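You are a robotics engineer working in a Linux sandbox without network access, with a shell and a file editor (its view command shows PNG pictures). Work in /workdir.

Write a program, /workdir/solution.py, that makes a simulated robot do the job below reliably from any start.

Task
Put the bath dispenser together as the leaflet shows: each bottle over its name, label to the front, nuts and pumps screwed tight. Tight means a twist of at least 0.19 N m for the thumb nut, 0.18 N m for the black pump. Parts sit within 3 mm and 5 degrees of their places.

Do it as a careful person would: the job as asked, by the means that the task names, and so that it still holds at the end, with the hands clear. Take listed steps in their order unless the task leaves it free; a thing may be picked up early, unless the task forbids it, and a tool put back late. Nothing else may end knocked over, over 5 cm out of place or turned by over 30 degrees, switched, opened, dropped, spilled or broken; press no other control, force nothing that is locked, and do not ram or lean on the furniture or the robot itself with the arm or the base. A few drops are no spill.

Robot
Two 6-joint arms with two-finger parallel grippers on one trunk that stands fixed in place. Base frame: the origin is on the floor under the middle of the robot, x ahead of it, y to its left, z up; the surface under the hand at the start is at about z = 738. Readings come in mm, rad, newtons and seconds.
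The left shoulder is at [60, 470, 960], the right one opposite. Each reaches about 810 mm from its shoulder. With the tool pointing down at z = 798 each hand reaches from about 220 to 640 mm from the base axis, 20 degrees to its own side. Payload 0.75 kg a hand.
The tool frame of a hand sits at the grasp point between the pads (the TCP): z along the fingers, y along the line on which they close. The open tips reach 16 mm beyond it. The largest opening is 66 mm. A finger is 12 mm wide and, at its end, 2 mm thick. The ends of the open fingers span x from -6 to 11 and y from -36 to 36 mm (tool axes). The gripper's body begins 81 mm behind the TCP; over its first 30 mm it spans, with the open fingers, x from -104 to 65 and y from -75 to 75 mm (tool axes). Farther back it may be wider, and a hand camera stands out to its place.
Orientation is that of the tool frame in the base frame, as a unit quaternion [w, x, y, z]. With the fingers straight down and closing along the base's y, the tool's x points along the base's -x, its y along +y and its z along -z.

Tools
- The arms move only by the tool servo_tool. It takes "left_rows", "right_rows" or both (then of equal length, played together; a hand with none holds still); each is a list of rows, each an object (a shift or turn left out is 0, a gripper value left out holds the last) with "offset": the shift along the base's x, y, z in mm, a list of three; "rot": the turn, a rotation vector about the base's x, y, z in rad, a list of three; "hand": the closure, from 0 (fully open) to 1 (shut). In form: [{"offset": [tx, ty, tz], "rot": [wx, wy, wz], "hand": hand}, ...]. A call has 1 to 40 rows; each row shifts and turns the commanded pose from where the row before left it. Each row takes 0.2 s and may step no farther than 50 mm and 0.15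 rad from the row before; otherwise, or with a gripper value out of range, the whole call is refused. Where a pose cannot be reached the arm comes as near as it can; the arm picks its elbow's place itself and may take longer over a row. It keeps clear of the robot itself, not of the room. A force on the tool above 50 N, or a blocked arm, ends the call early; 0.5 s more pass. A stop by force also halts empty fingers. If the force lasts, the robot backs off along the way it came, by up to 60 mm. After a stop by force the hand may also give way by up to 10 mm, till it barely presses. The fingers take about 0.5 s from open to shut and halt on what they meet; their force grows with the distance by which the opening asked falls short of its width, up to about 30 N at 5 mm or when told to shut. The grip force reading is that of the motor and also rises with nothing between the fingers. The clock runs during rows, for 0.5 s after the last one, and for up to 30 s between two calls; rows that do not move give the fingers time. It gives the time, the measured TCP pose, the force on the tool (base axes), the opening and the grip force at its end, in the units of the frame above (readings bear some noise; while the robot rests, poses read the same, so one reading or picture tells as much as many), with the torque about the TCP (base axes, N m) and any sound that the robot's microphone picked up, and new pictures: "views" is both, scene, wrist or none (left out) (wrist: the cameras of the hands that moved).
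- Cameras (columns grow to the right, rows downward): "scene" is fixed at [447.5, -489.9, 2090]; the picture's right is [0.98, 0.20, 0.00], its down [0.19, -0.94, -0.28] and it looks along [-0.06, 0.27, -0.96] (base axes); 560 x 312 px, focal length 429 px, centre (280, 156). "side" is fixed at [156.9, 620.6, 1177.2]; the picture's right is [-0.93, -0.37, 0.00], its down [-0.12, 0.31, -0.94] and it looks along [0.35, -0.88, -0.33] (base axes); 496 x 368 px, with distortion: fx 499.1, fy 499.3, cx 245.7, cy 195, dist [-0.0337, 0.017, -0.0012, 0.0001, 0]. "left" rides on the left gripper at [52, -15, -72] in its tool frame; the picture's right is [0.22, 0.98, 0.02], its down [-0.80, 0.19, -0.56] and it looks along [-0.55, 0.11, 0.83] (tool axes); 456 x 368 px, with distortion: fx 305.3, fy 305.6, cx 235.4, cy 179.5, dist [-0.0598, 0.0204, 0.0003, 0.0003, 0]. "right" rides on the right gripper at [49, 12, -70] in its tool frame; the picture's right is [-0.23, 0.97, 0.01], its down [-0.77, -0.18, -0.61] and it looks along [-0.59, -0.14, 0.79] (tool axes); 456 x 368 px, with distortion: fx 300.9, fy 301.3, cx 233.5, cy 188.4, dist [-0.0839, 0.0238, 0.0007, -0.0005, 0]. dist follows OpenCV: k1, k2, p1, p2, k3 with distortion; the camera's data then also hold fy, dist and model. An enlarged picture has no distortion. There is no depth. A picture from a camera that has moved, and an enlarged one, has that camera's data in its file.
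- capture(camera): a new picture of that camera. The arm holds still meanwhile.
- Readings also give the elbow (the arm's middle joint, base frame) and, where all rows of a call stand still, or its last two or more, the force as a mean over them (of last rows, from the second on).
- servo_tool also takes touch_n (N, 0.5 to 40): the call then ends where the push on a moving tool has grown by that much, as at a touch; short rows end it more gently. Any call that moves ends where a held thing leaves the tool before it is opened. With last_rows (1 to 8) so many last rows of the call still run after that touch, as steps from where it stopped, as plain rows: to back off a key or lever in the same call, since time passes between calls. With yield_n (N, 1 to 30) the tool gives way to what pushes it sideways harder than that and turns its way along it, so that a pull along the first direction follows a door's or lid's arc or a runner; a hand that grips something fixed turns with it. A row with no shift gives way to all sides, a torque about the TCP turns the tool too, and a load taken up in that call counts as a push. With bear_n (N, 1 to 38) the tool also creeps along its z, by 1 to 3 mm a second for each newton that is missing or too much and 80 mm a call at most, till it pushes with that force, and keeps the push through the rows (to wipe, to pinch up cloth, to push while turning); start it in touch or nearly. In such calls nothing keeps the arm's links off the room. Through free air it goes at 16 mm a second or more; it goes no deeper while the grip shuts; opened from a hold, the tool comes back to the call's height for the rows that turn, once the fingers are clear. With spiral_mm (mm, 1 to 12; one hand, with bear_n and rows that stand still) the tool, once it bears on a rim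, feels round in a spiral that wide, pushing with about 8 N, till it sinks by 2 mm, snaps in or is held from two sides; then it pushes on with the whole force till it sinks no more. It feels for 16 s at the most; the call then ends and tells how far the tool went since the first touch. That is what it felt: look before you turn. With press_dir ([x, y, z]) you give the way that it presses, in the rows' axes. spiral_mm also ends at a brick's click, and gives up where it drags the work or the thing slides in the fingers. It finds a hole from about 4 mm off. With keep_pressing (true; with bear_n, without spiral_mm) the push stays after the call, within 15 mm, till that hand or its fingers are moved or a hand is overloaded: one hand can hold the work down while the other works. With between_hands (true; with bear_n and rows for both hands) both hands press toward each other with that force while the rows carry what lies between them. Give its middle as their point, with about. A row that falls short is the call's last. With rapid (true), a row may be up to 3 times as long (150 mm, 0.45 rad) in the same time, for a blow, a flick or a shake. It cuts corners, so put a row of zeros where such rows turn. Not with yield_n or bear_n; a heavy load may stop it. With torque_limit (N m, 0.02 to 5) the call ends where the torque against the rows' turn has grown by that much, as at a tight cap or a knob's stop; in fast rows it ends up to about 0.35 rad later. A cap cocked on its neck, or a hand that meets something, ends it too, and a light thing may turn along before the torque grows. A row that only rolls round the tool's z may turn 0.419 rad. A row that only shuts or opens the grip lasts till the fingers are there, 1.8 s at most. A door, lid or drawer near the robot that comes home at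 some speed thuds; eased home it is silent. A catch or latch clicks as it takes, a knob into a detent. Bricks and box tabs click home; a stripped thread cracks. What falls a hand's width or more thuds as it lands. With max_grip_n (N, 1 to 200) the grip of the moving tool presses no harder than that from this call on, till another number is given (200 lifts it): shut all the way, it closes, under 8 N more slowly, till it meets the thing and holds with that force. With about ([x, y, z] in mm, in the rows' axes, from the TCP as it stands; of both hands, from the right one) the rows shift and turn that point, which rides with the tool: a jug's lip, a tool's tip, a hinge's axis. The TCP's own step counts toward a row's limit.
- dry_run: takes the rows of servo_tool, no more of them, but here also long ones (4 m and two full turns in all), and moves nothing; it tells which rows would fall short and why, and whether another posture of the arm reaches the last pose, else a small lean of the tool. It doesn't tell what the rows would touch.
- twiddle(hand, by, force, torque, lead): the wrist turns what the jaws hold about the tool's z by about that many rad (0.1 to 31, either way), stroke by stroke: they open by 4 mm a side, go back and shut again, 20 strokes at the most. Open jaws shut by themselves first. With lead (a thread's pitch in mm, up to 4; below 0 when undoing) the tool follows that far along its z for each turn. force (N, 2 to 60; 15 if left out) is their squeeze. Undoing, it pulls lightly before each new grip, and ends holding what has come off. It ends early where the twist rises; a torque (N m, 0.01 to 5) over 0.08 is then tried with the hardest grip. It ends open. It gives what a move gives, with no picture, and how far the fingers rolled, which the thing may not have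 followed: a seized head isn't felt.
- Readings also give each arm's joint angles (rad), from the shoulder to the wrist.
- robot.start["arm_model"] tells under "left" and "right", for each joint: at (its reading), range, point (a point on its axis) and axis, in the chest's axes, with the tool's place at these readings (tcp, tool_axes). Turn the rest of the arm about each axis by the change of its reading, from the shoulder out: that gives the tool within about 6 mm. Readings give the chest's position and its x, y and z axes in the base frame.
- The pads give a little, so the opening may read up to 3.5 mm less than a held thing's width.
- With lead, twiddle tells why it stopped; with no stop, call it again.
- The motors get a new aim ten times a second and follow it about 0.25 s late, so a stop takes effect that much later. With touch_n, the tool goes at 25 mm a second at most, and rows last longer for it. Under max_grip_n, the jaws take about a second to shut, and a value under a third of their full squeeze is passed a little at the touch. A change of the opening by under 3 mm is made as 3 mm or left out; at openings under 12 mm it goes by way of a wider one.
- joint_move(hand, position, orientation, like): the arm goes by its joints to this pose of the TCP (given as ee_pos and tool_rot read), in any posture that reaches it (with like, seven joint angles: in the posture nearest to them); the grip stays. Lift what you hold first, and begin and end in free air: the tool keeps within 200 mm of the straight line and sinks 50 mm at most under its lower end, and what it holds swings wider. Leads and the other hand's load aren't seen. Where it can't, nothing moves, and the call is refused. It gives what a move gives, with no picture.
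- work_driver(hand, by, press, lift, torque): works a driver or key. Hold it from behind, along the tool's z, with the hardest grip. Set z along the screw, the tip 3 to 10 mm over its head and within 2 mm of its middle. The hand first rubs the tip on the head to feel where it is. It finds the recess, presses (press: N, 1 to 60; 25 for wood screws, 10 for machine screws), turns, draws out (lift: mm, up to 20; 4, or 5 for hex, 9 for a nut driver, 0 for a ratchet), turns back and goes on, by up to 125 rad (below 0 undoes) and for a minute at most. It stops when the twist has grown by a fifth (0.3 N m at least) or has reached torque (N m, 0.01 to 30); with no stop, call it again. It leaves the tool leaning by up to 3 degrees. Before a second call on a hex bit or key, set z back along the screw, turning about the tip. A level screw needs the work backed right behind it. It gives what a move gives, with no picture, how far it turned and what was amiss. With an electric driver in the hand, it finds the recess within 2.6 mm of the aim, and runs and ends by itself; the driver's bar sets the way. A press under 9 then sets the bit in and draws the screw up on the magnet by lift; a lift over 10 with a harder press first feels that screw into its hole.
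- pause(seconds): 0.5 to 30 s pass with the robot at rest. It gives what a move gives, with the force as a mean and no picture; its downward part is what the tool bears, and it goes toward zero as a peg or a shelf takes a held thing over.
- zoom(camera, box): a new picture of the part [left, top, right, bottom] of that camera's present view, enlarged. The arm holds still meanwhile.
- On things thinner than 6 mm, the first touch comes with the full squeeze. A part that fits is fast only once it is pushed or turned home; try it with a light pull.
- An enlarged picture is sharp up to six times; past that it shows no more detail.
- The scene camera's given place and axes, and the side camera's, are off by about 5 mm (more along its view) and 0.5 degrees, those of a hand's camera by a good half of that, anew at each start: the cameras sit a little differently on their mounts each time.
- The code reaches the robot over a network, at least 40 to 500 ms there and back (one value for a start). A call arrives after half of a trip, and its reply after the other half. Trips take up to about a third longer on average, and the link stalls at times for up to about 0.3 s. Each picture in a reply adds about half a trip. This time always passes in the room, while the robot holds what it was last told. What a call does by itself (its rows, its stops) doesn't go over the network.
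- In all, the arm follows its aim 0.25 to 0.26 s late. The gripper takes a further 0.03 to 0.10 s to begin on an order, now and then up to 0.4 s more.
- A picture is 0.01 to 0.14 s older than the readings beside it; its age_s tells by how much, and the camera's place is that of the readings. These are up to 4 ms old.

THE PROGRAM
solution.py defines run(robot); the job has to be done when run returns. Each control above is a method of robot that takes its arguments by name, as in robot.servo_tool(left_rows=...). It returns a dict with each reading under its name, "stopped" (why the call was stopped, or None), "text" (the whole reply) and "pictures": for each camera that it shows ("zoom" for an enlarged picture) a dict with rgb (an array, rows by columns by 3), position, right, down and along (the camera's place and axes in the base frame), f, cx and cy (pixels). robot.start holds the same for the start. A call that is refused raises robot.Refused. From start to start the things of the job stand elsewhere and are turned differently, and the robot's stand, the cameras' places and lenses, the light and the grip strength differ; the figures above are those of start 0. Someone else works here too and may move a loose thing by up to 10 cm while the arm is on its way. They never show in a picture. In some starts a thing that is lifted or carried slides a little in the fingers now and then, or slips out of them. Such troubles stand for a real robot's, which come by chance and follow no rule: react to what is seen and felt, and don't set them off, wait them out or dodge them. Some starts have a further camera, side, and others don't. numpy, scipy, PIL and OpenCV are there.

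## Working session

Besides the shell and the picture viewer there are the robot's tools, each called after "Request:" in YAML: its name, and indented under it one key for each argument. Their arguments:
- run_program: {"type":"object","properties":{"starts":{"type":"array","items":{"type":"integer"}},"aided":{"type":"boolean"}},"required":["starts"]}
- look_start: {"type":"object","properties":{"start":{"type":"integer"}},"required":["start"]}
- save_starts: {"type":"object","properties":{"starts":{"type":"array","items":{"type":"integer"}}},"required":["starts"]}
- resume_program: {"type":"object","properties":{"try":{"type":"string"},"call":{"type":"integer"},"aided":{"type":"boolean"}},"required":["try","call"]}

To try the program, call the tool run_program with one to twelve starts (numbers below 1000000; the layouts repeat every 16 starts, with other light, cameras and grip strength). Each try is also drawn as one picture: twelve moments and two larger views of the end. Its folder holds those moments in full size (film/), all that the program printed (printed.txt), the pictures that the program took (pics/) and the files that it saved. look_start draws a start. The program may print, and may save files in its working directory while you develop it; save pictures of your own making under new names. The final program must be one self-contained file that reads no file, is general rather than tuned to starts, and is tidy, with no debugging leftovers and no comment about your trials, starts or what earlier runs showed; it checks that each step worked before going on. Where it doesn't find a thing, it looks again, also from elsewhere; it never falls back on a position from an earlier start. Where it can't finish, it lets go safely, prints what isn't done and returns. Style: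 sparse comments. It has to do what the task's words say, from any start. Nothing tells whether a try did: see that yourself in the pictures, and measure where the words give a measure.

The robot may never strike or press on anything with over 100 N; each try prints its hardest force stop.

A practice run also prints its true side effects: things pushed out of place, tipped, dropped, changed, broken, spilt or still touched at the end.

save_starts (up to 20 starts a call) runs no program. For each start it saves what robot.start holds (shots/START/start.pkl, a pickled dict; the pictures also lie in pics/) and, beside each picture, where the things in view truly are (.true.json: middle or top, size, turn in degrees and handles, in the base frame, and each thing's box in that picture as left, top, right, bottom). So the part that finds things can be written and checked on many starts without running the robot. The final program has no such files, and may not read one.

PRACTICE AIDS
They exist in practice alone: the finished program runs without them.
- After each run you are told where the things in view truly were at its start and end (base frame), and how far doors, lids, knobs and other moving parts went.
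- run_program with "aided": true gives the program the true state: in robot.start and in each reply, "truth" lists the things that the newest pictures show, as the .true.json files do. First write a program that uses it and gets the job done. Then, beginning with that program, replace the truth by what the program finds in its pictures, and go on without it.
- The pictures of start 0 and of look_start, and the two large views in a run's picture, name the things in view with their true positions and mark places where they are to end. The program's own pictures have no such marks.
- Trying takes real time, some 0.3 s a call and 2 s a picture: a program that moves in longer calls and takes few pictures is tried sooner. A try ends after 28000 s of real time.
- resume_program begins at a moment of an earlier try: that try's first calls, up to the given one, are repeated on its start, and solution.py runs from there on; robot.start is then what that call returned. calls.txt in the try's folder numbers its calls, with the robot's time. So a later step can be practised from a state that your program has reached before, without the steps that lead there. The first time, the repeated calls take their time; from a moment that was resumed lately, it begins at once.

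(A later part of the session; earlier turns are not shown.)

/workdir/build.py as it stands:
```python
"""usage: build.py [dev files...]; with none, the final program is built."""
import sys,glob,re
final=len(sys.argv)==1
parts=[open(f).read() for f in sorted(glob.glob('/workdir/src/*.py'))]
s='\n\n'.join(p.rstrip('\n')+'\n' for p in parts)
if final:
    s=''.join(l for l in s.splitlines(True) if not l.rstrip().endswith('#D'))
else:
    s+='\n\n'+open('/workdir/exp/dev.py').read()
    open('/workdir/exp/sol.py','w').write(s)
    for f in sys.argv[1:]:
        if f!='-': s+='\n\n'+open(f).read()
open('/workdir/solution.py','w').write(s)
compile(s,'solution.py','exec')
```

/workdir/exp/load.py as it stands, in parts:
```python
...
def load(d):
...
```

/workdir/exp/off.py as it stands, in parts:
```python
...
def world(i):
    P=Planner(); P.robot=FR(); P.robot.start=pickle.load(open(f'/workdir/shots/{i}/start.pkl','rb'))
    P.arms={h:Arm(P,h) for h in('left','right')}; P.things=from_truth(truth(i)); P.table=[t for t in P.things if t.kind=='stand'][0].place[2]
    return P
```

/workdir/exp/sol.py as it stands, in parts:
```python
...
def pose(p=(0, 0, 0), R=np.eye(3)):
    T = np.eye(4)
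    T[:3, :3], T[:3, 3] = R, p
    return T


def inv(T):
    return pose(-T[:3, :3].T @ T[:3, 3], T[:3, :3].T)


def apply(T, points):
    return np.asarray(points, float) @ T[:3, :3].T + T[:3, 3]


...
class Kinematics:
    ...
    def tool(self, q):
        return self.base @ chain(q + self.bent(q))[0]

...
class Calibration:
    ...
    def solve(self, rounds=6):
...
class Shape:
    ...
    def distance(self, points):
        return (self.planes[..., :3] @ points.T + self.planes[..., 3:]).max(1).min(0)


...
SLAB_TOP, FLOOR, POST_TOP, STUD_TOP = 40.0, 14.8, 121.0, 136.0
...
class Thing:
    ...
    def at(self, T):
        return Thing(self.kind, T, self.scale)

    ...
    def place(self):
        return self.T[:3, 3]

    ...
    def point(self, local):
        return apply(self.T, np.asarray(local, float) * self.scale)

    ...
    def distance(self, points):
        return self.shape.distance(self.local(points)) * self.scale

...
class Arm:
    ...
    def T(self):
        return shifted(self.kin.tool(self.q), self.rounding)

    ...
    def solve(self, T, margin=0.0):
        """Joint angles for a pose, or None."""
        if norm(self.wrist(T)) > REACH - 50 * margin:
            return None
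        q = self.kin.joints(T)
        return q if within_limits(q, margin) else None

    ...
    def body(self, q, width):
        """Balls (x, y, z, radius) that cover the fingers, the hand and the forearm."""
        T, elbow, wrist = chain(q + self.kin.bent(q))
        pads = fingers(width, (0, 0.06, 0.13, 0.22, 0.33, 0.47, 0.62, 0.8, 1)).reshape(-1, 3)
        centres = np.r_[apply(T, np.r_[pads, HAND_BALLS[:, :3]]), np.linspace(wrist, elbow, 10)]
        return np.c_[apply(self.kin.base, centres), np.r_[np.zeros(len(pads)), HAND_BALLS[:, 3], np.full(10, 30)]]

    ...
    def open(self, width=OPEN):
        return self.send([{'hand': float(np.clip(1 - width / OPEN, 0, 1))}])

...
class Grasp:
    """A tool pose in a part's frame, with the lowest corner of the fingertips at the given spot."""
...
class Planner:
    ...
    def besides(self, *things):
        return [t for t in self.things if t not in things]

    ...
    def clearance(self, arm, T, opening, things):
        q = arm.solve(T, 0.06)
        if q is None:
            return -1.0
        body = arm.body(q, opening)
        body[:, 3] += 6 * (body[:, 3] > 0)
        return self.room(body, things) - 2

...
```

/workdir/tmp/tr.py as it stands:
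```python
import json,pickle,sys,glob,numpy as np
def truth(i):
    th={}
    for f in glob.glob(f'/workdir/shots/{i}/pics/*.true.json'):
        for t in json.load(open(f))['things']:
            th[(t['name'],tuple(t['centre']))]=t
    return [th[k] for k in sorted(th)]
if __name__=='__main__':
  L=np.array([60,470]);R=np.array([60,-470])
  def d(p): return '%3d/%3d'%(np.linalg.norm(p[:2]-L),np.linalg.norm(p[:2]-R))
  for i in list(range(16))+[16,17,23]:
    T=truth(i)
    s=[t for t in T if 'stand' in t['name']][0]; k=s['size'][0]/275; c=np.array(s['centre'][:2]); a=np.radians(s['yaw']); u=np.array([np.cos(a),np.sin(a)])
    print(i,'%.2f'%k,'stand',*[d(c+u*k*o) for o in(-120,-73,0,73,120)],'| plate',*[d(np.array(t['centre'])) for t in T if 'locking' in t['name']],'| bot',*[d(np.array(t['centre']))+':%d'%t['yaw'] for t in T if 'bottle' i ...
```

```bash
cd /workdir && cat exp/e6.py exp/dev.py exp/devrun.py exp/off.py; for f in tmp/plan.py tmp/par.sh tmp/t.sh tmp/p.py tmp/q.py tmp/det.py tmp/lab2.py tmp/map.py; do echo "## $f"; cat $f; done
```

```text
def setup(robot):
    C=Cell(robot); ov,views=C.calibrate(); tr=robot.start['truth']
    k=[t for t in tr if 'locking' in t['name']][0]['size'][0]/276
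    C.things=from_truth(tr,k); K=lambda k:[t for t in C.things if t.kind==k]
    if not K('block'):
        p=np.array([t.place for t in K('pump')]); C.things.append(Thing('block',pose(p.mean(0)-Z*k*BLOCK_TOP,rot(Z*heading(p[2]-p[0]))),k))
    else: K('block')[0].T=K('block')[0].T@pose(R=rot(Z*PI/2))
    dz=C.table-K('bottle')[0].place[2]
    for t in C.things: t.T=shifted(t.T,dz*Z)
    S=K('stand')[0]; trace('stand',fit(S,[ov]+views,C.besides(S),STANDING+np.eye(7)[6]*0.02,reaches=(5,4,3,2,1,1)),k,S.scale)
    for t in C.besides(S):
        t.scale=S.scale; T=t.T; trace('init',t.kind,fit(t,[ov]+views,C.besides(t),STANDING+np.eye(7)[2]*(t.kind=='plate'),reaches=(5,4,3,2,1,1)),rel(T,t.T))
    return C,S,K
def pick(C,arm,t,g):
    C.travel(arm,backed_off(t.T@g.T)); arm.open()
    v=arm.picture(t.surface()); T=t.T; trace('look',t.kind,arm.name,g.lean,g.width,fit(t,[v,C.from_above(t.surface())],C.besides(t),STANDING),rel(T,t.T))
    T=t.T@g.T; arm.open(g.opening); arm.slide(backed_off(T,8)); arm.settle(T,1.2)
    arm.shut(); arm.held,arm.grip=t,inv(arm.T)@t.T; arm.grip[1,3]=inv(g.T)[1,3]; arm.grip[:3,:3]=g.T[:3,:3].T
    trace('gripped',arm.width,rel(T,arm.T))
    arm.slide(shifted(arm.T,Z*LIFT[t.kind]*t.scale),0.3); trace('lifted',arm.width,arm.force); inhand(C,arm)
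def inhand(C,arm):
    t=arm.held; v=arm.picture(t.surface(),8); T=t.T
    trace('inhand',fit(t,[v,C.from_above(t.surface())],C.besides(t),IN_HAND,arm.T@pose([PAD_X,0,TIP-3])),rel(T,t.T),'tilt',np.degrees(tilt_of(t.T))); arm.grip=inv(arm.T)@t.T
def stand(C,arm,S):
    T=S.T; trace('stand',fit(S,[arm.picture(),C.from_above(S.surface())],C.besides(S),STANDING,reaches=(4,3,2,1.4,1,.6,.4)),rel(T,S.T))
    for t in C.things:
        if getattr(t,'on',0): t.T=S.T@inv(T)@t.T
def put(C,arm,S,local,entry,keys):
    t=arm.held; goal=lambda: pose(S.point(local[:3,3]),S.T[:3,:3]@local[:3,:3]); at=lambda h: shifted(goal(),h*Z)@inv(arm.grip)
    for i,(e,key) in enumerate(zip(entry,keys)):
        e*=S.scale; pts=lambda: apply(arm.grip,np.array(key)*t.scale)
        if i==0: C.travel(arm,at(e+16)); stand(C,arm,S)
        else: arm.slide(at(e+10),0.25)
        inhand(C,arm); d=level(RNG.uniform(0,6.28)); off=lambda: (apply(arm.T,pts())-apply(at(e),pts())).round(1).tolist()
        for o in ([3.,0.,0.,0.] if MODE else [3.6,2.8,2.1,1.4,.7,0.,0.,0.]):
            arm.settle(shifted(at(e+5),o*d),0.8,pts(),2); b=off(); r=arm.press(2,1.4); trace('PECK',t.kind,o,b,off(),arm.force,arm.width)
            if MODE and off()[0][2]>-2.5: r=arm.press(4,1,spiral_mm=5); trace('SPIRAL',off(),arm.force,arm.width)
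            if off()[0][2]<-2.5: break
            arm.slide(shifted(arm.T,6*Z),0.25)
        else: spy(apply(arm.T,pts()[0]),40,t.kind); raise Failed('blocked')
        spy(apply(arm.T,pts()[0]),40,t.kind); stand(C,arm,S)
    arm.press(3,1.6); trace('SEATED',rel(goal(),t.T),arm.force)
    t.on=1
    return goal()
def release(C,arm,g,goal):
    t=arm.held; arm.open(g.opening); arm.held=None; trace('opened',rel(goal,arm.T@arm.grip))
    arm.slide(backed_off(arm.T)); arm.open(); t.T=goal if t.kind!='pump' else t.T
    trace('placed',fit(t,[arm.picture(t.surface()),C.from_above(t.surface())],C.besides(t),STANDING+[0,0,3,0,0,0,0]),rel(goal,t.T)); spy(t.place,90,t.kind)
def twist(arm,n=1):
    v=[]
    for i in range(n):
        if i: arm.send([{}])
        v.append(arm.torque@arm.T[:3,2]/arm.T[2,2])
    return np.array(v)
def screw(C,S,t,local):
    arm,lean,yaws=C.sweeps(t); trace('sweeps',arm.name,lean,len(yaws)*5); total=0; pitch=1 if t.kind=='nut' else 3
    up=lambda z,yaw: pose(np.r_[S.point(local)[:2],z],rot(Z*yaw)); t.T=up(t.place[2],yaw_of(t.T)); P=lambda y: t.T@screw_grasp(t,y,lean).T
    for i in range(40):
        ys=list(itertools.dropwhile(lambda y: not screw_grasp(t,y,lean).spares(t),yaws)); g=screw_grasp(t,ys[0],lean)
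        if i==0 or t.kind=='pump':
            if i: arm.slide(backed_off(arm.T),0.8)
            C.travel(arm,backed_off(P(ys[0]))); arm.open(g.opening); stand(C,arm,S); t.T=up(t.place[2],yaw_of(t.T)); T=t.T
            trace(' seen',fit(t,[arm.picture(t.point([[0,0,15]]),40)],C.besides(t),np.array([.1,.1,3,.001,.001,.2*(t.kind=='pump'),0])),rel(T,t.T),'z',S.local(t.place)[2]); arm.slide(backed_off(P(ys[0]),5),0.7)
        else:
            arm.follow([arm.kin.joints(shifted(P(y),5*Z)) for y in yaws[::-1] if y>=here-0.01],2)
            if i%3==0: T=t.T; trace(' seen',fit(t,[arm.picture(t.surface())],C.besides(t),np.array([.05,.05,3,.001,.001,0,0])),rel(T,t.T),'z',S.local(t.place)[2])
        T=P(ys[0]); arm.settle(T,1.0,slack=1.2); arm.shut(); T0=arm.T; w=arm.width
        c=t.place; A=arm.kin.tool(arm.q); path=lambda a: arm.kin.joints(shifted(turned(A,-Z*a,c),-Z*(pitch*a/2/PI+1.0)))
        o=arm.follow([path(a) for a in ys[0]-np.array(ys[1:])],1.0,torque_limit=0.12)
        done=lambda: (yaw_of(T0@inv(arm.T))+0.2)%(2*PI)-0.2
        trace('stroke',i,'%.0f of %.0f'%(np.degrees(done()),np.degrees(ys[0]-ys[-1])),twist(arm),w,arm.width,arm.force,apply(arm.T@inv(T0),c)-c); tight=False
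        if o['stopped']:
            arm.send([{}]); trace('  after',apply(arm.T@inv(T0),c)-c,twist(arm),arm.force)
            while done()+0.05<ys[0]-ys[-1]+0.08 and not tight and arm.width>15:
                arm.follow([path(done()+0.08)],0.5); tw=twist(arm,4); tight=tw.mean()>0.29; trace('  step %.0f'%np.degrees(done()),tw,arm.width,apply(arm.T@inv(T0),c)-c); spy(c+10*Z,35,t.kind)
        a=done(); total+=a; here=ys[0]-a; t.T=shifted(turned(t.T,-Z*a,c),-Z*pitch*a/2/PI); lost=arm.width<15
        arm.open(g.opening)
        if tight or lost: break
    arm.slide(backed_off(arm.T)); arm.open(); trace('screwed',tight,total/2/PI); spy(c+10*Z,35,t.kind); stand(C,arm,S)
    trace(' seen',fit(t,[arm.picture(t.point([[0,0,15]]),40)],C.besides(t),np.array([.1,.1,3,.001,.001,.2*(t.kind=='pump'),0])),'z',S.local(t.place)[2])
def bring(C,S,t,local,entry,keys):
    for leg in range(2):
        goal=pose(S.point(local[:3,3]),S.T[:3,:3]@local[:3,:3]); arm,g,to=C.legs(t,goal); pick(C,arm,t,g)
        if to is goal: release(C,arm,g,put(C,arm,S,local,entry,keys)); break
        T=to@inv(arm.grip); C.travel(arm,shifted(T,22*Z)); arm.settle(shifted(T,8*Z),2,slack=4); arm.press(2,1.4); release(C,arm,g,to)
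def main(robot):
    global RNG,MODE; RNG=np.random.default_rng(1); MODE=[t for t in robot.start['truth'] if 'stand' in t['name']][0]['centre'][1]>-120
    C,S,K=setup(robot); r=C.arms['right']; o=['sha','con','bod']
    b=K('bottle')[1]; bring(C,S,b,pose((0,0,FLOOR)),[25],[[(25,25,0),(-25,-25,0)]])
    p=K('plate')[0]
    try: bring(C,S,p,pose((0,0,POST_TOP),rot(Z*PI*(p.T[1,0]>0))),[27,15],[[(122,0,0),(-122,0,0)]]*2)
    except Failed as e:
        trace('FAILED',e)
        if 'reach' not in str(e): raise
    t=K('pump')[1]; bring(C,S,t,pose((0,0,FLOOR+NECK_TOP-12),S.T[:3,:3].T@t.T[:3,:3]),[12+TUBE,12],[[(0,0,-TUBE)],[(0,0,0)]]); screw(C,S,t,(0,0,0))
    t=min(K('nut'),key=lambda n:n.place[0]); bring(C,S,t,pose((STUD_X,0,STUD_TOP-4.5),S.T[:3,:3].T@t.T[:3,:3]),[4.5],[[(0,0,0)]]); screw(C,S,t,(STUD_X,0,0))
import pickle, time, sys, os, traceback
np.set_printoptions(precision=2,suppress=True,linewidth=200)
TRACE=[]
def trace(*a):
    TRACE.append(' '.join(str(np.round(x,2)) if isinstance(x,(float,np.ndarray)) else str(x) for x in a))
class Rec:
    def __init__(s,robot): s.r=robot; s.start=robot.start; s.log=[]; s.tag=''; s.Refused=robot.Refused; s.t=0
    def __getattr__(s,name):
        def f(**k):
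            r=getattr(s.r,name)(**k); s.t=r.get('t',s.t); s.last=r
            s.log.append(dict(n=len(s.log)+1,name=name,tag=s.tag,args=k,r={a:b for a,b in r.items() if a!='pictures'},pics={a:{c:d for c,d in b.items() if c!='rgb'} for a,b in r.get('pictures',{}).items()}))
            if name!='zoom':
                extra=[l for l in r['text'].splitlines() if not l.startswith(('t:','left_','right_','chest','stops so far','stopped in','left joints','right joints'))]
                if extra or r['stopped']: trace('  !!',r['stopped'],'|',' / '.join(extra)[:300])
            return r
        return f
REC=None
def trace(*a):
    TRACE.append('%d %.0f '%(len(REC.log),REC.t)+' '.join(str(np.round(x,2)) if isinstance(x,(float,np.ndarray)) else str(x) for x in a))
def from_truth(tr,k):
    out=[]
    for t in tr:
        kind=t['name'].split()[-1]
        if kind not in SHAPES: continue
        a=np.radians(t['yaw']); T=pose(np.r_[t['centre'][:2],t['foot_top_z'][0]],rot(Z*a))
        if kind=='pump': T=T@pose([0,7.8*k,TUBE*k],rot(-Z*PI/2))
        o=Thing(kind,T,k); o.name=t['name']; out.append(o)
    return out
def spy(p,size=60,word=None,cam=None):
    P=REC.start['pictures']; cam=cam or ('side' if 'side' in P else 'scene')
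    r=REC.zoom(camera=cam,box=View(P[cam]).box_around(np.array([p]),size).tolist())
    n=sum(bool(e['pics']) for e in REC.log)
    trace('  spy pic#%d'%n,[(t['name'][-8:],t['centre'],t['yaw'],t['tilt'],t['foot_top_z']) for t in r.get('truth',[]) if word and word in t['name'] and norm((t['centre']-p)[:2])<40])
def run(robot):
    global REC
    REC=robot=Rec(robot); t0=time.time()
    try: main(robot)
    except Exception: trace(traceback.format_exc()); print(traceback.format_exc()[-300:])
    finally:
        pickle.dump(robot.log,open('log.pkl','wb')); open('trace.txt','w').write('\n'.join(TRACE)+'\n'); print('real',round(time.time()-t0))
def rel(a,b):
    d=inv(a)@b; return np.r_[d[:3,3],np.degrees(rotvec(d))].round(1)
FITS=[]; _vi=View.__init__
def _vi2(s,data,arm=None): _vi(s,data,arm); s.n=len(REC.log) if REC else 0
View.__init__=_vi2
_fit=fit
def fit(thing,views,others,spread,pivot=None,**k):
    T=thing.T; r=_fit(thing,views,others,spread,pivot,**k)
    if len(views)<5: FITS.append(dict(n=len(REC.log),kind=thing.kind,T0=T,T=thing.T,k=thing.scale,others=[(o.kind,o.T) for o in others],spread=spread,pivot=pivot,kw=k,r=r,views=[dict(n=v.n,T=v.T,name=v.name,valid=np.packbits(v.valid)) for v in views]))
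    return (round(r[0],2),r[1])
_run=run
def run(robot):
    try: _run(robot)
    finally: pickle.dump(FITS,open('fits.pkl','wb'))
import sys; sys.path[:0]=['/workdir/exp','/workdir/tmp']
from sol import *
from tr import truth
def from_truth(tr):
    out=[]; k=[t for t in tr if 'stand' in t['name']][0]['size'][0]/280
    for t in tr:
        kind=t['name'].split()[-1]
        if kind not in SHAPES: continue
        a=np.radians(t['yaw']); T=pose(np.r_[t['centre'][:2],t['foot_top_z'][0]],rot(Z*a))
        if kind=='pump': T=T@pose([0,7.8*k,TUBE*k],rot(-Z*PI/2))
        if kind=='block': T=T@pose(R=rot(Z*PI/2))
        o=Thing(kind,T,k); o.name=t['name']; out.append(o)
    if not any(t.kind=='block' for t in out):
        p=np.array([t.place for t in out if t.kind=='pump']); out.append(Thing('block',pose(p.mean(0)-Z*k*BLOCK_TOP,rot(Z*heading(p[2]-p[0]))),k)); out[-1].name='block'
    return out
class FR: pass
def world(i):
    P=Planner(); P.robot=FR(); P.robot.start=pickle.load(open(f'/workdir/shots/{i}/start.pkl','rb'))
    P.arms={h:Arm(P,h) for h in('left','right')}; P.things=from_truth(truth(i)); P.table=[t for t in P.things if t.kind=='stand'][0].place[2]
    return P
## tmp/plan.py
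import sys; sys.path[:0]=['/workdir/exp']
from off import *
rng=np.random.default_rng(int(os.environ.get('SEED',0)))
def bring(P,t,goal,out):
    s=t.kind[0]+':'
    for leg in range(3):
        try: a,g,to=P.next_leg(t,goal)
        except Failed: s+='FAIL'; t.T=goal; break
        s+='%s%d'%(a.name[0].upper(),round(np.degrees(g.lean)))+('n' if t.kind=='bottle' and g.width<30 else '')+('@%d'%abs(apply(g.T,(PAD_X,0,13))[0])+'h'*g.in_hole if t.kind=='plate' else '')
        try:
            a.q=a.kin.joints(shifted(t.T@g.T,Z*g.lift)); a.held,a.grip,a.width=t,inv(g.T),g.width
            if not g.in_hole: P.route(a,shifted(to@g.T,Z*g.lift))
        except Failed: s+='NOROUTE'
        a.held=None; t.T=to
        if norm(to[:3,3]-goal[:3,3])<1: break
    out.append(s)
def screw(P,t,turns,out):
    sw=P.sweeps(t); a=None; tot=0; L=[]
    try:
        while tot<turns*2*PI and len(L)<40:
            a,l,ys=P.next_stroke(t,sw,a); d=min(ys[0]-ys[-1],turns*2*PI-tot+.01); tot+=d; t.T=t.T@pose(R=rot(-Z*d)); L.append((a.name[0].upper(),round(np.degrees(l))))
    except Failed: out[-1]+='STUCK'
    out[-1]+='(%d%s%d)'%(len(L),''.join(sorted({x[0] for x in L})),max([x[1] for x in L]+[0])); t.T=shifted(t.T,-5*Z)
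for i in map(int,sys.argv[1:]):
    P=world(i); K=lambda k:[t for t in P.things if t.kind==k]; S=K('stand')[0]; out=[]; t0=time.time(); at=lambda *p: pose(S.point(p),S.T[:3,:3])
    for b,x in zip(sorted(K('bottle'),key=lambda t:t.name),(72,0,-72)): bring(P,b,at(x,0,FLOOR),out)
    bring(P,K('plate')[0],at(0,0,POST_TOP),out)
    for t,x in zip(K('nut'),(-STUD_X,STUD_X)): bring(P,t,at(x,0,NUT_SET),out); screw(P,t,6,out)
    for t,x in zip(sorted(K('pump'),key=lambda t:t.place[0]),(-72,0,72)): bring(P,t,at(x,0,FLOOR+PUMP_SET),out); screw(P,t,rng.uniform(1.7,2.7),out)
    print(i,*out,'%.0fs'%(time.time()-t0),flush=True)
## tmp/par.sh
#!/bin/bash
cd /workdir; (python3 $1 0 1 2 3 4 5 6 7 > tmp/o1.txt 2>&1 &  python3 $1 8 9 10 11 12 13 14 15 > tmp/o2.txt 2>&1; wait); cat tmp/o1.txt tmp/o2.txt
## tmp/t.sh
#!/bin/bash
# t.sh run start pattern [width]
grep -E "$3" /workdir/runs/$1_start$2/trace.txt | sed -E 's/  +/ /g; s/\[ /[/g; s/, / /g; s/\.0\b//g; s/\. / /g' | cut -c1-${4:-170}
## tmp/p.py
# p.py run cols scale call numbers... -> tmp/m.png
import sys; sys.path[:0]=['/workdir/exp','/workdir/tmp']
from load import *; from mont import mont
L=load(sys.argv[1]); ims=[]
for n in sys.argv[4:]:
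    for p in L[int(n)-1]['pics'].values():
        im=p['rgb'][:,:,::-1].copy(); cv2.putText(im,n,(2,14),0,.5,(0,255,255),1); ims.append(im)
mont(ims,'/workdir/tmp/m.png',int(sys.argv[2]),float(sys.argv[3]))
## tmp/q.py
import sys; sys.path[:0]=['/workdir/exp']
from off import *
run,h,lo,hi=sys.argv[1],sys.argv[2],int(sys.argv[3]),int(sys.argv[4])
L=pickle.load(open(f'runs/{run}/log.pkl','rb'))
for e in L[lo-1:hi]:
    if e['name']=='zoom': continue
    r=e['r']; q=np.array(r[h+'_joint angles'])[[0,1,3,4,5,6]]; print(e['n'],q,norm(chain(q)[2]).round(),r[h+'_ee_pos'],r[h+'_contact_force'],r[h+'_grip_width'],r['stopped'] or '')
## tmp/det.py
import sys; sys.path[:0]=['/workdir/exp']
from cal_all import *
from off import from_truth
for i in map(int,sys.argv[1:]):
    d=pickle.load(open(f'tmp/cal{i}.pkl','rb')); G=from_truth(truth(i)); t0=time.time(); TRACE.clear()
    try: T=find_all(d['ov'],d['V'],d['C'].table)
    except Failed as e: print(i,e); continue
    out=[]
    for t in T:
        g=min([g for g in G if g.kind==t.kind],key=lambda g:norm(g.place-t.place)); per=dict(stand=PI,block=PI,plate=PI,bottle=PI/2,nut=1e-6,pump=2*PI)[t.kind]
        dy=wrap(yaw_of(t.T)-yaw_of(g.T),per); out.append('%s %.0f/%.0f'%(t.kind[:2],norm((g.place-t.place)[:2]),np.degrees(dy))); t.name=g.name; t.T=pose(t.place,rot(Z*(yaw_of(g.T)+dy)))
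    pickle.dump([(t.kind,t.T,t.scale,t.name) for t in T],open(f'tmp/things{i}.pkl','wb'))
    print(i,*out,'plate z %.1f'%(T[4].place[2]-d['C'].table),'%.0fs'%(time.time()-t0),flush=True)
## tmp/lab2.py
import sys; sys.path[:0]=['/workdir/tmp']
from lab import *
A=[]
for i in range(16):
    d=pickle.load(open(f'tmp/cal{i}.pkl','rb')); T=things(i); V=[d['ov']]+d['V']; out=[]
    B=sorted([t for t in T if t.kind=='bottle'],key=lambda t:t.name)[::-1]
    for b in B:
        TRACE.clear(); out.append(label_signs(b,V,[t for t in T if t is not b]).round(1)); A+=[list(map(float,t.split()[1:])) for t in TRACE]
    h=tag_hues(T[0],V,T[1:]); bh=[bottle_hue(b,d['ov']) for b in B]
    print(i,*out,h and assign(h,bh),h and np.round([x[0]-x[1] for x in h],1),np.round([x[0]-x[1] for x in bh],1))
A=np.array(A)
for lo,hi in((0,.15),(.15,.25),(.25,.4),(.4,1.1)):
    m=(A[:,1]>lo)&(A[:,1]<=hi); print(lo,hi,np.percentile(A[m&(A[:,0]==0),2],[0,10,50]),np.percentile(A[m&(A[:,0]>0),2],[50,90,100]))
## tmp/map.py
import sys; sys.path[:0]=['/workdir/exp']
from off import *
ims=[]
for i in range(16):
    P=world(i); im=np.full((270,400,3),255,np.uint8); px=lambda p:(int(200-p[1]/3),int(290-p[0]/3))
    for a in P.arms.values():
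        for r,c in((590,(200,200,200)),(680,(230,230,230))): cv2.circle(im,px(a.kin.shoulder),int(r/3),c)
    for t in P.things:
        h=cv2.convexHull(np.array([px(p) for p in t.surface()])); cv2.polylines(im,[h],True,dict(stand=(0,0,0),plate=(255,0,0),nut=(0,0,255),pump=(0,0,0),block=(0,128,200),bottle=(0,160,0))[t.kind])
    S=[t for t in P.things if t.kind=='stand'][0]; p=[t for t in P.things if t.kind=='plate'][0]
    cv2.putText(im,'%d k%.2f'%(i,S.scale),(2,14),0,.5,(0,0,0)); cv2.rectangle(im,(0,0),(399,269),(0,0,0)); ims.append(im)
    print(i,'stand',S.place[:2],round(np.degrees(yaw_of(S.T))),'plate',p.place[:2],round(np.degrees(wrap(yaw_of(p.T)+PI/2,PI)))-90,[(int(norm((p.place-a.kin.shoulder)[:2])),round(np.degrees(wrap(heading(p.place-a.kin.shoulder)-yaw_of(p.T),PI)))) for a in P.arms.values()])
cv2.imwrite('tmp/m.png',np.vstack([np.hstack(ims[i:i+4]) for i in range(0,16,4)]))
```

```bash
cd /workdir && python3 build.py - && python3 tmp/map.py && tmp/par.sh tmp/plan.py
```

```text
0 stand [ 468. -154.] -96 plate [ 595. -132.] -105 [(805, 57), (632, -43)]
1 stand [478. -83.] -107 plate [596. -80.] -97 [(767, 51), (662, -47)]
2 stand [498.   0.] -113 plate [668. -75.] -79 [(816, 37), (725, -68)]
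3 stand [481. -64.] -106 plate [602. -56.] -107 [(755, 63), (682, -36)]
4 stand [510. -36.] -82 plate [613.  11.] -73 [(718, 33), (732, -66)]
5 stand [ 468. -108.] -82 plate [ 596. -119.] -88 [(796, 40), (640, -59)]
6 stand [486.  12.] -71 plate [644. -56.] -80 [(785, 38), (715, -65)]
7 stand [530. -18.] -99 plate [655.  85.] -99 [(708, 66), (813, -38)]
8 stand [ 426. -181.] -135 plate [ 532. -263.] -119 [(871, 62), (515, -37)]
9 stand [ 498. -134.] -95 plate [ 630. -190.] -110 [(872, 61), (635, -44)]
10 stand [482. -32.] -86 plate [616.  42.] -92 [(701, 54), (755, -45)]
11 stand [518. -45.] -99 plate [632. -80.] -109 [(793, 65), (692, -37)]
12 stand [ 441. -167.] -91 plate [ 602. -196.] -103 [(858, 52), (607, -50)]
13 stand [461. -50.] -89 plate [ 587. -117.] -120 [(788, 72), (634, -26)]
14 stand [ 521. -140.] -108 plate [ 590. -244.] -115 [(889, 62), (576, -42)]
15 stand [468.   6.] -96 plate [608.  50.] -92 [(690, 55), (755, -45)]
0 b:L0R15 b:R0 b:L20R0 p:R10@35 n:R15(18R20) n:R5(7R0) p:R10(6R8) p:R0(3R0) p:R0(3R0) 6s
1 b:L0R0 b:L0R0 b:L40 p:R5@114 n:R30(22L25) n:FAIL(7R0) p:R30(8LR35) p:R15(8R8) p:R0(4R0) 10s
2 b:L5R0 b:L20 b:L-40 p:R35@110hR25@111 n:R30L10(18L20) n:FAIL(7R0) p:R15L40(9L40) p:R30(10LR40) p:R15(7R20) 16s
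3 b:L0R0 b:L0R5 b:L40 p:R5@108 n:R0L15(20L25) n:R0(7R0) p:R30(11LR40) p:R15(8R20) p:R0(3R0) 9s
4 b:L0R-5 b:L0R20 b:L15NOROUTE p:L20@114 n:FAIL(17L8) n:R30(7R0) p:R45(10L40) p:R35(7R35) p:R25(8R20) 9s
5 b:R25 b:L0R0 b:L30R5 p:R5@106 n:R15(18L20) n:R0(7R0) p:R20(6R20) p:R5(4R0) p:R0(3R0) 5s
6 b:L0R30 b:L25L15 b:L0NOROUTE p:FAIL n:R0L0(7L0) n:R-40R10(18R15) p:R30L35(3L0) p:R40(9LR35) p:R35(8R25) 16s
7 b:L0R10 b:L0R-25 b:L35 p:L-25@108hL30@109 n:R-5L15(20L20) n:FAIL(7R0) p:R50(10L35) p:R35(12LR40) p:R20(8R20) 13s
8 b:L0R0 b:L-25R0 b:L0R0 p:R0@0 n:R15(18R15) n:R5(7R0) p:R5(3R0) p:R0(3R0) p:R0(2R0) 5s
9 b:L-20R0 b:L0R0 b:L0R15 p:R10@38 n:R25(22R35) n:R15(7R0) p:R25(6R40) p:R10(3R0) p:R0(4R0) 6s
10 b:L0R0 b:L0R15 b:L10NOROUTE p:L15@118 n:R0L0(7L0) n:R25(7R0) p:R40(8L25) p:R25(8R40) p:R10(3R0) 10s
11 b:L0R0 b:L5R20 b:L40 p:R10@110 n:R20L15(22L20) n:FAIL(7R0) p:R40(13L40) p:R25(11R30) p:R10(4R8) 10s
12 b:R30R0 b:R15 b:L0R0 p:R10@0 n:R0(7R0) n:FAIL(7R0) p:R0(4R0) p:R0(2R0) p:R0(3R0) 8s
13 b:L0R0 b:L0R5 b:L20L10 p:R-15@0 n:R15L0(7L0) n:FAIL(7R0) p:R30(7LR30) p:R20(8R20) p:R0(3R0) 10s
14 b:R0 b:L50nR0 b:L0R15 p:R15@33 n:R25(31R30) n:FAIL(7R0) p:R25(8R35) p:R10(3R0) p:R0(3R0) 7s
15 b:L0R0 b:L15 b:L0 p:L10@103 n:R5L0(7L0) n:R0(7R0) p:R25L20(5L8) p:R25(10LR30) p:R40(7R15) 9s
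```

View /workdir/tmp/m.png

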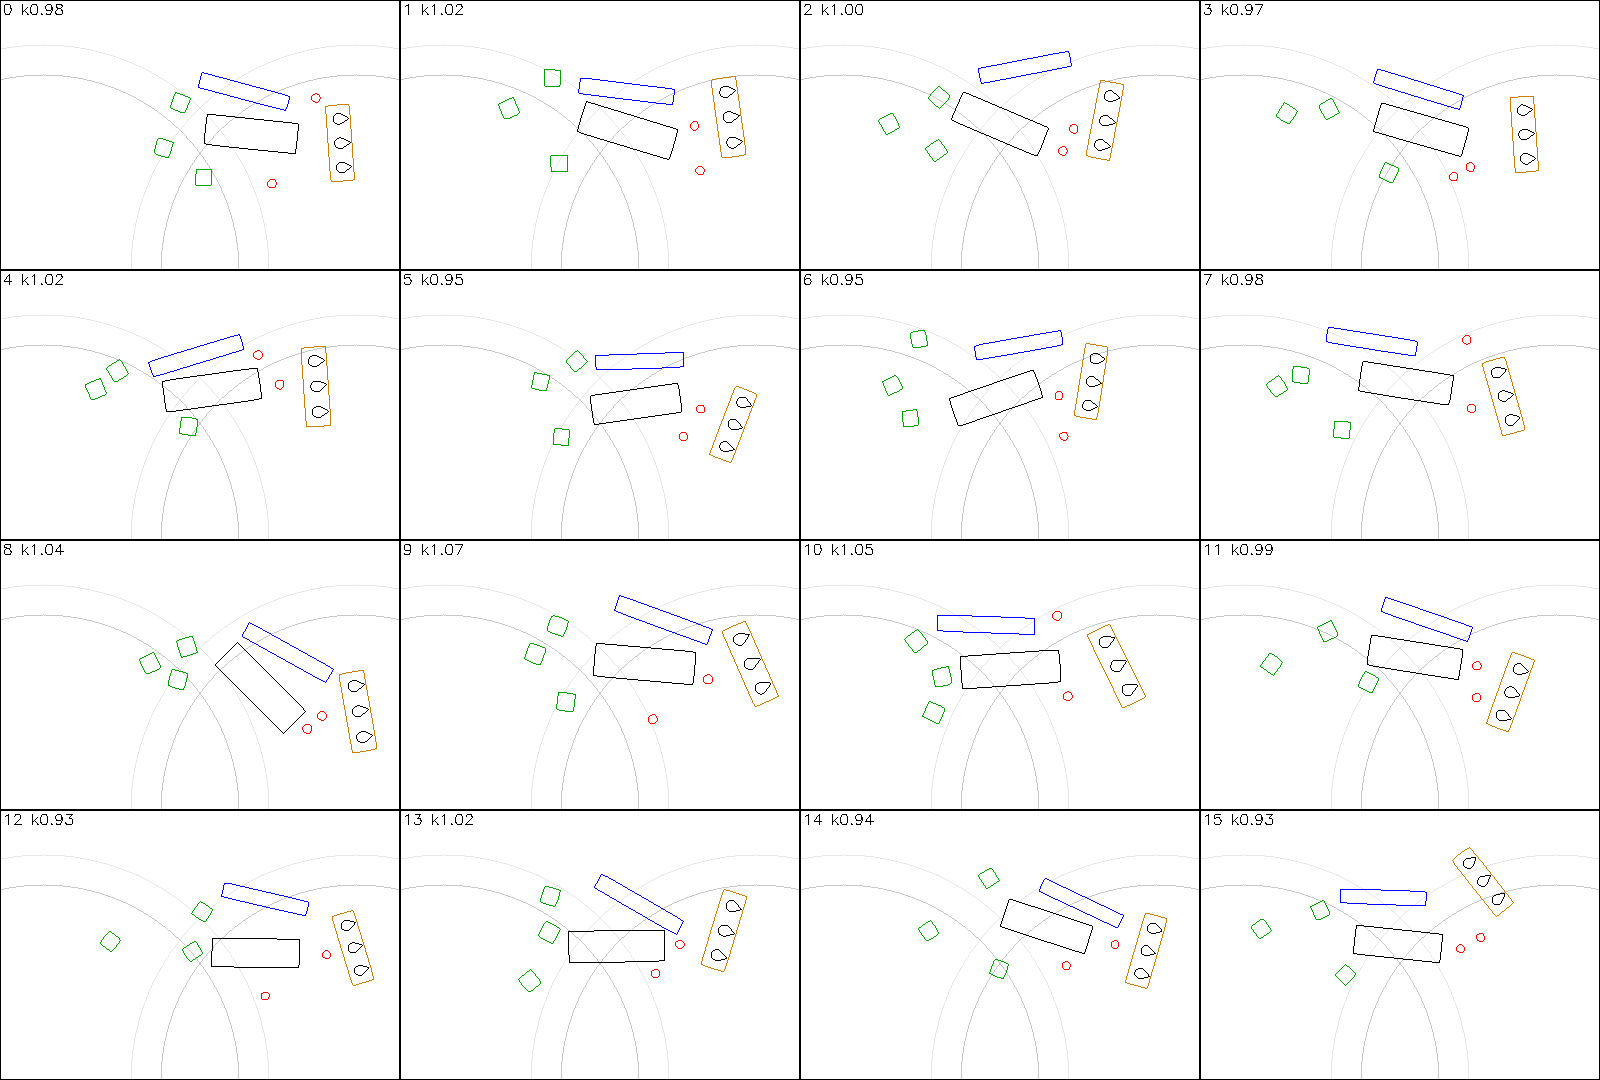

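View /workdir/start0/pics/000_side.png

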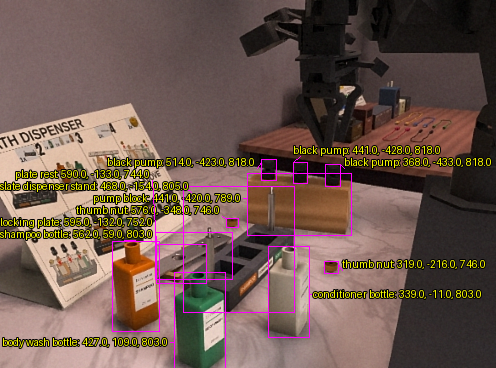

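```bash
cd /workdir && cat > tmp/nut.py <<'E'
import sys; sys.path[:0]=['/workdir/exp']
from off import *
for i in map(int,sys.argv[1:]):
    P=world(i); K=lambda k:[t for t in P.things if t.kind==k]; S=K('stand')[0]; at=lambda *p: pose(S.point(p),S.T[:3,:3]); a=P.arms['right']
    for stage in (0,1):
        if stage:
            for b,x in zip(sorted(K('bottle'),key=lambda t:t.name),(72,0,-72)): b.T=at(x,0,FLOOR)
            K('plate')[0].T=at(0,0,POST_TOP)
        for n in K('nut'):
            res=[]
            for side in np.radians([0,-10,10,-20,20]):
              for lean in np.radians(np.arange(-40,41,10)):
                for yaw in np.radians(np.arange(0,360,10)):
                    g=Grasp(n,(0,0,5-4*abs(lean)+8*abs(side)),yaw,lean,25,side); T=pose(n.place)@g.T
                    if a.solve(T,0.06) is None: continue
                    res.append((P.clearance(a,T,g.opening,P.besides(n)),*np.degrees([side,lean,yaw])))
            res=np.array(res); b0=res[res[:,1]==0]; b0=b0[np.argmax(np.minimum(b0[:,0],1)-abs(b0[:,2])*.01)]; b1=res[np.argmax(np.minimum(res[:,0],1)-abs(res[:,2])*.01-abs(res[:,1])*.02)]
            if b0[0]<1 or b0[2]: print(i,stage,n.place[:2].round(),b0,b1,flush=True)
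E
tmp/par.sh tmp/nut.py
```

```text
0 0 [ 576. -348.] [  2.23   0.    10.   260.  ] [  2.23   0.    10.   260.  ]
0 1 [ 576. -348.] [  2.23   0.    10.   260.  ] [  2.23   0.    10.   260.  ]
1 0 [ 492. -284.] [  2.41   0.   -10.    80.  ] [  2.41   0.   -10.    80.  ]
1 1 [ 492. -284.] [  0.81   0.    10.   260.  ] [  0.81   0.    10.   260.  ]
2 0 [ 483. -221.] [  1.59   0.   -20.    40.  ] [  1.59   0.   -20.    40.  ]
2 1 [ 417. -189.] [  0.9   0.  -30.  170. ] [  0.9   0.  -30.  170. ]
2 1 [ 483. -221.] [  1.27   0.   -20.    50.  ] [  1.27   0.   -20.    50.  ]
4 0 [ 526. -239.] [  1.72   0.    10.   230.  ] [  1.72   0.    10.   230.  ]
4 0 [ 615. -174.] [ 0.98  0.   30.   80.  ] [ 0.98  0.   30.   80.  ]
4 1 [ 526. -239.] [ -0.91   0.   -40.   170.  ] [ -0.46 -10.     0.   320.  ]
4 1 [ 615. -174.] [ 0.98  0.   30.   80.  ] [ 0.98  0.   30.   80.  ]
6 0 [ 493. -177.] [  0.07   0.    10.   290.  ] [  0.07   0.    10.   290.  ]
6 1 [ 493. -177.] [  0.1   0.  -40.  150. ] [  0.1   0.  -40.  150. ]
7 0 [ 454. -215.] [  2.21   0.   -10.    90.  ] [  2.21   0.   -10.    90.  ]
7 0 [ 660. -200.] [-8.67  0.   30.   10.  ] [ -2.91 -20.    30.    30.  ]
7 1 [ 454. -215.] [  2.21   0.    10.   260.  ] [  2.21   0.    10.   260.  ]
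7 1 [ 660. -200.] [-8.67  0.   30.   10.  ] [ -2.91 -20.    30.    30.  ]
8 0 [ 303. -322.] [  2.46   0.   -10.   180.  ] [  2.46   0.   -10.   180.  ]
8 0 [ 342. -366.] [  2.46   0.   -10.    50.  ] [  2.46   0.   -10.    50.  ]
8 1 [ 303. -322.] [  1.73   0.    20.   100.  ] [  1.73   0.    20.   100.  ]
8 1 [ 342. -366.] [  2.46   0.    10.   240.  ] [  2.46   0.    10.   240.  ]
9 1 [ 452. -325.] [  0.99   0.   -10.   190.  ] [  0.99   0.   -10.   190.  ]
10 0 [ 642. -172.] [ 2.06  0.   30.   30.  ] [ 2.06  0.   30.   30.  ]
10 1 [ 642. -172.] [ 2.06  0.   30.   30.  ] [ 2.06  0.   30.   30.  ]
11 0 [ 397. -229.] [  1.57   0.   -20.    60.  ] [  1.57   0.   -20.    60.  ]
11 1 [ 397. -229.] [  1.57   0.   -20.    70.  ] [  1.57   0.   -20.    70.  ]
11 1 [ 493. -231.] [  0.36   0.    30.   160.  ] [ 0.49 10.    0.   60.  ]
12 0 [ 436. -380.] [  1.36   0.   -20.   120.  ] [  1.36   0.   -20.   120.  ]
12 1 [ 436. -380.] [ -1.74   0.   -40.   160.  ] [ -0.35  10.    10.   230.  ]
13 1 [ 379. -166.] [  1.01   0.   -10.   150.  ] [  1.01   0.   -10.   150.  ]
13 1 [ 467. -240.] [  0.42   0.   -30.     0.  ] [  0.42   0.   -30.     0.  ]
14 0 [ 466. -345.] [  2.04   0.   -10.    40.  ] [  2.04   0.   -10.    40.  ]
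14 1 [ 403. -199.] [  2.04   0.   -10.   110.  ] [  2.04   0.   -10.   110.  ]
14 1 [ 466. -345.] [  1.36   0.    10.   220.  ] [  1.36   0.    10.   220.  ]
15 1 [ 454. -182.] [  1.13   0.   -10.   260.  ] [  1.13   0.   -10.   260.  ]
```

```bash
cd /workdir && cat > tmp/nut.py <<'E'
import sys; sys.path[:0]=['/workdir/exp']
from off import *
for i in map(int,sys.argv[1:]):
    P=world(i); K=lambda k:[t for t in P.things if t.kind==k]; S=K('stand')[0]; at=lambda *p: pose(S.point(p),S.T[:3,:3]); a=P.arms['right']
    n=max(K('nut'),key=lambda t:t.place[0]); res=[]; P.table-=50
    for side in np.radians([0,-10,10]):
      for lean in np.radians(np.arange(-65,66,2.5)):
        for yaw in np.radians(np.arange(0,360,5)):
            g=Grasp(n,(0,0,5-4*abs(lean)+8*abs(side)),yaw,lean,25,side); T=pose(n.place)@g.T
            q=a.solve(T,0.06)
            if q is None: continue
            c=P.clearance(a,T,g.opening,P.besides(n))
            res.append((c,*np.degrees([side,lean,yaw]),q))
    for s in (0,-10,10):
      for r in sorted([r for r in res if round(r[1])==s],key=lambda r:-r[0])[:5]:
        b=a.body(r[4],41); w=min([((t.distance(b[:,:3])-b[:,3]).min(),t.kind,np.argmin(t.distance(b[:,:3])-b[:,3])) for t in P.besides(n)])
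        print(np.array(r[:4]),w[:2],apply(inv(a.kin.tool(r[4])),b[w[2],:3]).round())
E
python3 tmp/nut.py 7; ls shots/7/pics; ls runs | head -80
```

```text
[  0.16   0.   -22.5  190.  ] (np.float64(8.160413356647826), 'block') [ -45.   12. -128.]
[-2.21  0.   25.   10.  ] (np.float64(5.7943937925894), 'block') [ 42. -14. -80.]
[ -3.28   0.   -25.   190.  ] (np.float64(4.723653102872866), 'block') [-12.  64. -87.]
[ -4.41   0.   -22.5  185.  ] (np.float64(3.586110814499076), 'block') [-12.  64. -87.]
[-5.13  0.   27.5  10.  ] (np.float64(2.8746303847934627), 'block') [ 15. -64. -87.]
[  0.07 -10.    25.    20.  ] (np.float64(8.069548540431892), 'block') [ 56. -14. -80.]
[ -0.12 -10.    27.5   20.  ] (np.float64(7.884932591242055), 'block') [ 56. -14. -80.]
[ -3.76 -10.    30.    20.  ] (np.float64(4.235946302736501), 'block') [ 15. -64. -87.]
[ -3.97 -10.    27.5   15.  ] (np.float64(4.033095421884628), 'block') [ 15. -64. -87.]
[ -5.91 -10.   -20.   180.  ] (np.float64(2.090397758027308), 'block') [   0.   -0. -115.]
[  2.39  10.   -25.   200.  ] (np.float64(10.385378889647633), 'block') [-12.  64. -87.]
[ -1.61  10.   -27.5  200.  ] (np.float64(6.386487741623242), 'block') [-12.  64. -87.]
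[ -1.73  10.   -25.   195.  ] (np.float64(6.267389442536103), 'block') [-12.  64. -87.]
[-4.75 10.   20.    0.  ] (np.float64(3.2544676338343166), 'block') [ 42. -14. -80.]
[ -5.49  10.   -30.   200.  ] (np.float64(2.5081146838822157), 'block') [-12.  64. -87.]
000_left.json
000_left.png
000_left.true.json
000_right.json
000_right.png
000_right.true.json
000_scene.json
000_scene.png
000_scene.true.json
000_side.json
000_side.png
000_side.true.json
002_start0
003_start0
005_start0
005_start1
005_start2
005_start3
006_start1
007_start1
008_start0
008_start1
008_start10
008_start11
008_start2
008_start3
008_start4
008_start5
008_start6
008_start7
008_start8
008_start9
009_start12
009_start13
009_start14
009_start15
010_start19
011_start19
012_start0
012_start1
012_start3
012_start5
013_start0
013_start12
013_start5
013_start9
014_start0
014_start12
014_start5
015_start0
015_start10
015_start12
015_start13
015_start3
015_start5
015_start6
015_start9
016_start0
016_start10
016_start12
016_start13
016_start5
```

```bash
cd /workdir && cat tmp/lab.py | head -12; python3 tmp/lab2.py; cat exp/load.py; cat > tmp/mv.py <<'E'
import pickle,sys,numpy as np
L=pickle.load(open(f'/workdir/runs/{sys.argv[1]}/log.pkl','rb')); last={}
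for e in L:
    for t in e['r'].get('truth',[]):
        if 'nut' in t['name']: print(e['n'],e['name'],e['args'].get('camera'),t['name'],t['centre'])
E
python3 tmp/mv.py 016_start10 | tail -12; python3 - <<'E'
import pickle
L=pickle.load(open('/workdir/runs/016_start10/log.pkl','rb'))
print([e['r']['truth'] for e in L if e['r'].get('truth')][-1][:2])
print(set(e['r']['stopped'] for e in L if 'stopped' in e['r']))
E
```

```text
import sys; sys.path[:0]=['/workdir/exp']
from cal_all import *
def things(i):
    out=[]
    for k,T,s,n in pickle.load(open(f'/workdir/tmp/things{i}.pkl','rb')): out.append(Thing(k,T,s)); out[-1].name=n
    return out
def patch(t,xs,y,zs,V,T):
    g=np.stack(np.meshgrid(xs,[y],zs,indexing='ij'),-1)[:,0].transpose(1,0,2); p=t.point(g); best=(0,np.zeros(g.shape,np.uint8))
    for v in V:
        q=p[::4,::4].reshape(-1,3); c=unit(v.eye-q.mean(0))@-t.T[:3,1]
        if c<0.1: continue
        ok=v.shows(q)
0 [ 2.9 -1.1  0.  -0.1] [ 0.2 -1.  -0.7 -0.4] [ 0.7 -1.8 -0.5 -0.8] (0, 1, 2) [ 0.4  0.  -0.3] [ 0.7  0.1 -0.7]
1 [ 3.4 -0.5  0.  -0.3] [ 1.1 -0.2  0.  -0.2] [ 0.7 -0.6 -1.6 -0.6] (0, 1, 2) [ 0.3  0.  -0.3] [ 0.5 -0.  -0.3]
2 [ 0.   0.  -0.1 -1.2] [ 0.6 -0.6 -0.4 -0.3] [ 0.3  0.1 -0.9 -1.3] (0, 1, 2) [ 0.4  0.  -0.3] [ 0.7  0.1 -0.5]
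3 [ 0.4 -1.3 -1.5 -1.4] [ 0.8 -0.1  0.   0. ] [ 0.1 -0.4 -1.6 -0.6] (0, 1, 2) [ 0.2  0.  -0.2] [ 0.6  0.1 -0.4]
4 [ 1.1 -0.6  0.  -1. ] [ 1.2 -0.5  0.  -0.3] [ 0.5 -0.7 -1.1 -1.5] (0, 1, 2) [ 0.1  0.  -0.2] [ 0.6  0.1 -0.5]
5 [ 2.1 -1.9  0.  -0.4] [ 1.3 -1.8 -0.4 -0.2] [ 0.7 -0.8 -0.7 -1.7] (0, 1, 2) [ 0.3  0.  -0.2] [ 0.6  0.  -0.4]
6 [ 0.3 -2.2 -0.2  0. ] [ 0.  -0.3 -1.7 -0.6] [ 0.7  0.  -0.6 -1.1] (0, 1, 2) [ 0.3  0.  -0.3] [ 0.4 -0.1 -0.7]
7 [ 2.2  0.   0.  -1.1] [ 0.5 -0.1 -0.2 -1. ] [ 0.1 -0.6 -1.2 -0.9] (0, 1, 2) [ 0.3  0.  -0.2] [ 0.6  0.1 -0.2]
8 [ 2.9 -1.2 -0.5 -0.5] [ 0.  -0.5 -3.  -0.6] [ 1.9 -2.6 -1.1 -0.6] (0, 1, 2) [ 0.4  0.  -0.2] [ 0.7  0.1 -0.6]
9 [ 1.7 -0.9 -0.4 -0.1] [ 0.3 -1.9 -0.6 -0.9] [ 0.3 -2.5 -1.   0. ] (0, 1, 2) [ 0.2  0.  -0.2] [ 0.7  0.1 -0.4]
10 [ 3.3 -1.2 -0.7 -0.4] [ 1.  -0.1  0.  -0.4] [ 1.5 -1.  -0.8  0. ] (0, 1, 2) [ 0.2  0.  -0.2] [ 0.5 -0.  -0.4]
11 [ 2.5 -1.5 -0.4 -0.9] [ 0.7  0.   0.  -0.9] [ 1.1 -0.1  0.  -1. ] (0, 1, 2) [ 0.2  0.  -0.3] [ 0.5  0.1 -0.4]
12 [ 2.  -2.1 -1.1 -0.5] [ 0.5 -0.7 -1.4 -3.2] [ 1.4  0.  -0.8 -2.5] (0, 1, 2) [ 0.3  0.  -0.2] [ 0.6  0.1 -0.5]
13 [ 1.4 -1.5  0.  -0.4] [ 0.8 -1.2 -0.5 -0.5] [ 0.6 -1.9 -1.4 -0.2] (0, 1, 2) [ 0.3  0.  -0.3] [ 0.7  0.1 -0.4]
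14 [ 5.  -0.6 -0.4 -1.4] [ 0.  -1.9 -2.   0. ] [ 0.5 -0.8 -0.8 -1.1] (0, 1, 2) [ 0.3  0.  -0.3] [ 0.6  0.1 -0.2]
15 [ 5.6 -0.2  0.  -0.9] [-0.1 -0.1 -0.9 -1. ] [ 1.2 -1.  -0.2 -2. ] (0, 1, 2) [ 0.2  0.  -0.2] [ 0.5 -0.  -0.5]
0 0.15 [1.93 3.89 5.05] [1.57 3.94 8.  ]
0.15 0.25 [3.31 4.01 4.89] [1.24 2.27 5.33]
0.25 0.4 [4.41 4.71 5.51] [0.83 1.28 1.62]
0.4 1.1 [4.6  5.17 6.14] [0.5  0.95 1.74]
import pickle,glob,cv2,json,os,numpy as np
def load(d):
    d='/workdir/runs/'+d
    L=pickle.load(open(d+'/log.pkl','rb'))
    ns=sorted({int(os.path.basename(f).split('_')[0]) for f in glob.glob(d+'/pics/*.png')}-{0}); k=0
    for e in L:
        if e['pics']:
            for c,p in e['pics'].items():
                p['file']=f'{d}/pics/{ns[k]:03d}_{c}.png'
                p['rgb']=cv2.imread(p['file'])[:,:,::-1].copy()
            k+=1
    return L
396 servo_tool None thumb nut [446.0, -276.0, 741.0]
396 servo_tool None thumb nut [642.0, -172.0, 741.0]
397 servo_tool None thumb nut [446.0, -276.0, 741.0]
397 servo_tool None thumb nut [642.0, -172.0, 741.0]
398 zoom side thumb nut [446.0, -276.0, 741.0]
398 zoom side thumb nut [642.0, -172.0, 741.0]
399 zoom right thumb nut [446.0, -276.0, 741.0]
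399 zoom right thumb nut [642.0, -172.0, 741.0]
400 zoom scene thumb nut [446.0, -276.0, 741.0]
400 zoom scene thumb nut [642.0, -172.0, 741.0]
401 zoom right thumb nut [446.0, -276.0, 741.0]
401 zoom right thumb nut [642.0, -172.0, 741.0]
[{'name': 'shampoo bottle', 'centre': [460.0, 174.0, 803.0], 'size': [53.0, 53.0, 140.0], 'yaw': -77.0, 'tilt': 0, 'foot_top_z': [732.0, 873.0]}, {'name': 'conditioner bottle', 'centre': [479.0, -33.0, 817.0], 'size': [53.0, 53.0, 140.0], 'yaw': -89.0, 'tilt': 0, 'foot_top_z': [747.0, 888.0]}]
{None, 'stopped in row 5 (right hand): it sank and bears again, or is held from two sides; the commanded pose is now the measured one', 'stopped in row 2 (right hand): the torque grew by the amount asked; the commanded pose is now the measured one'}
```

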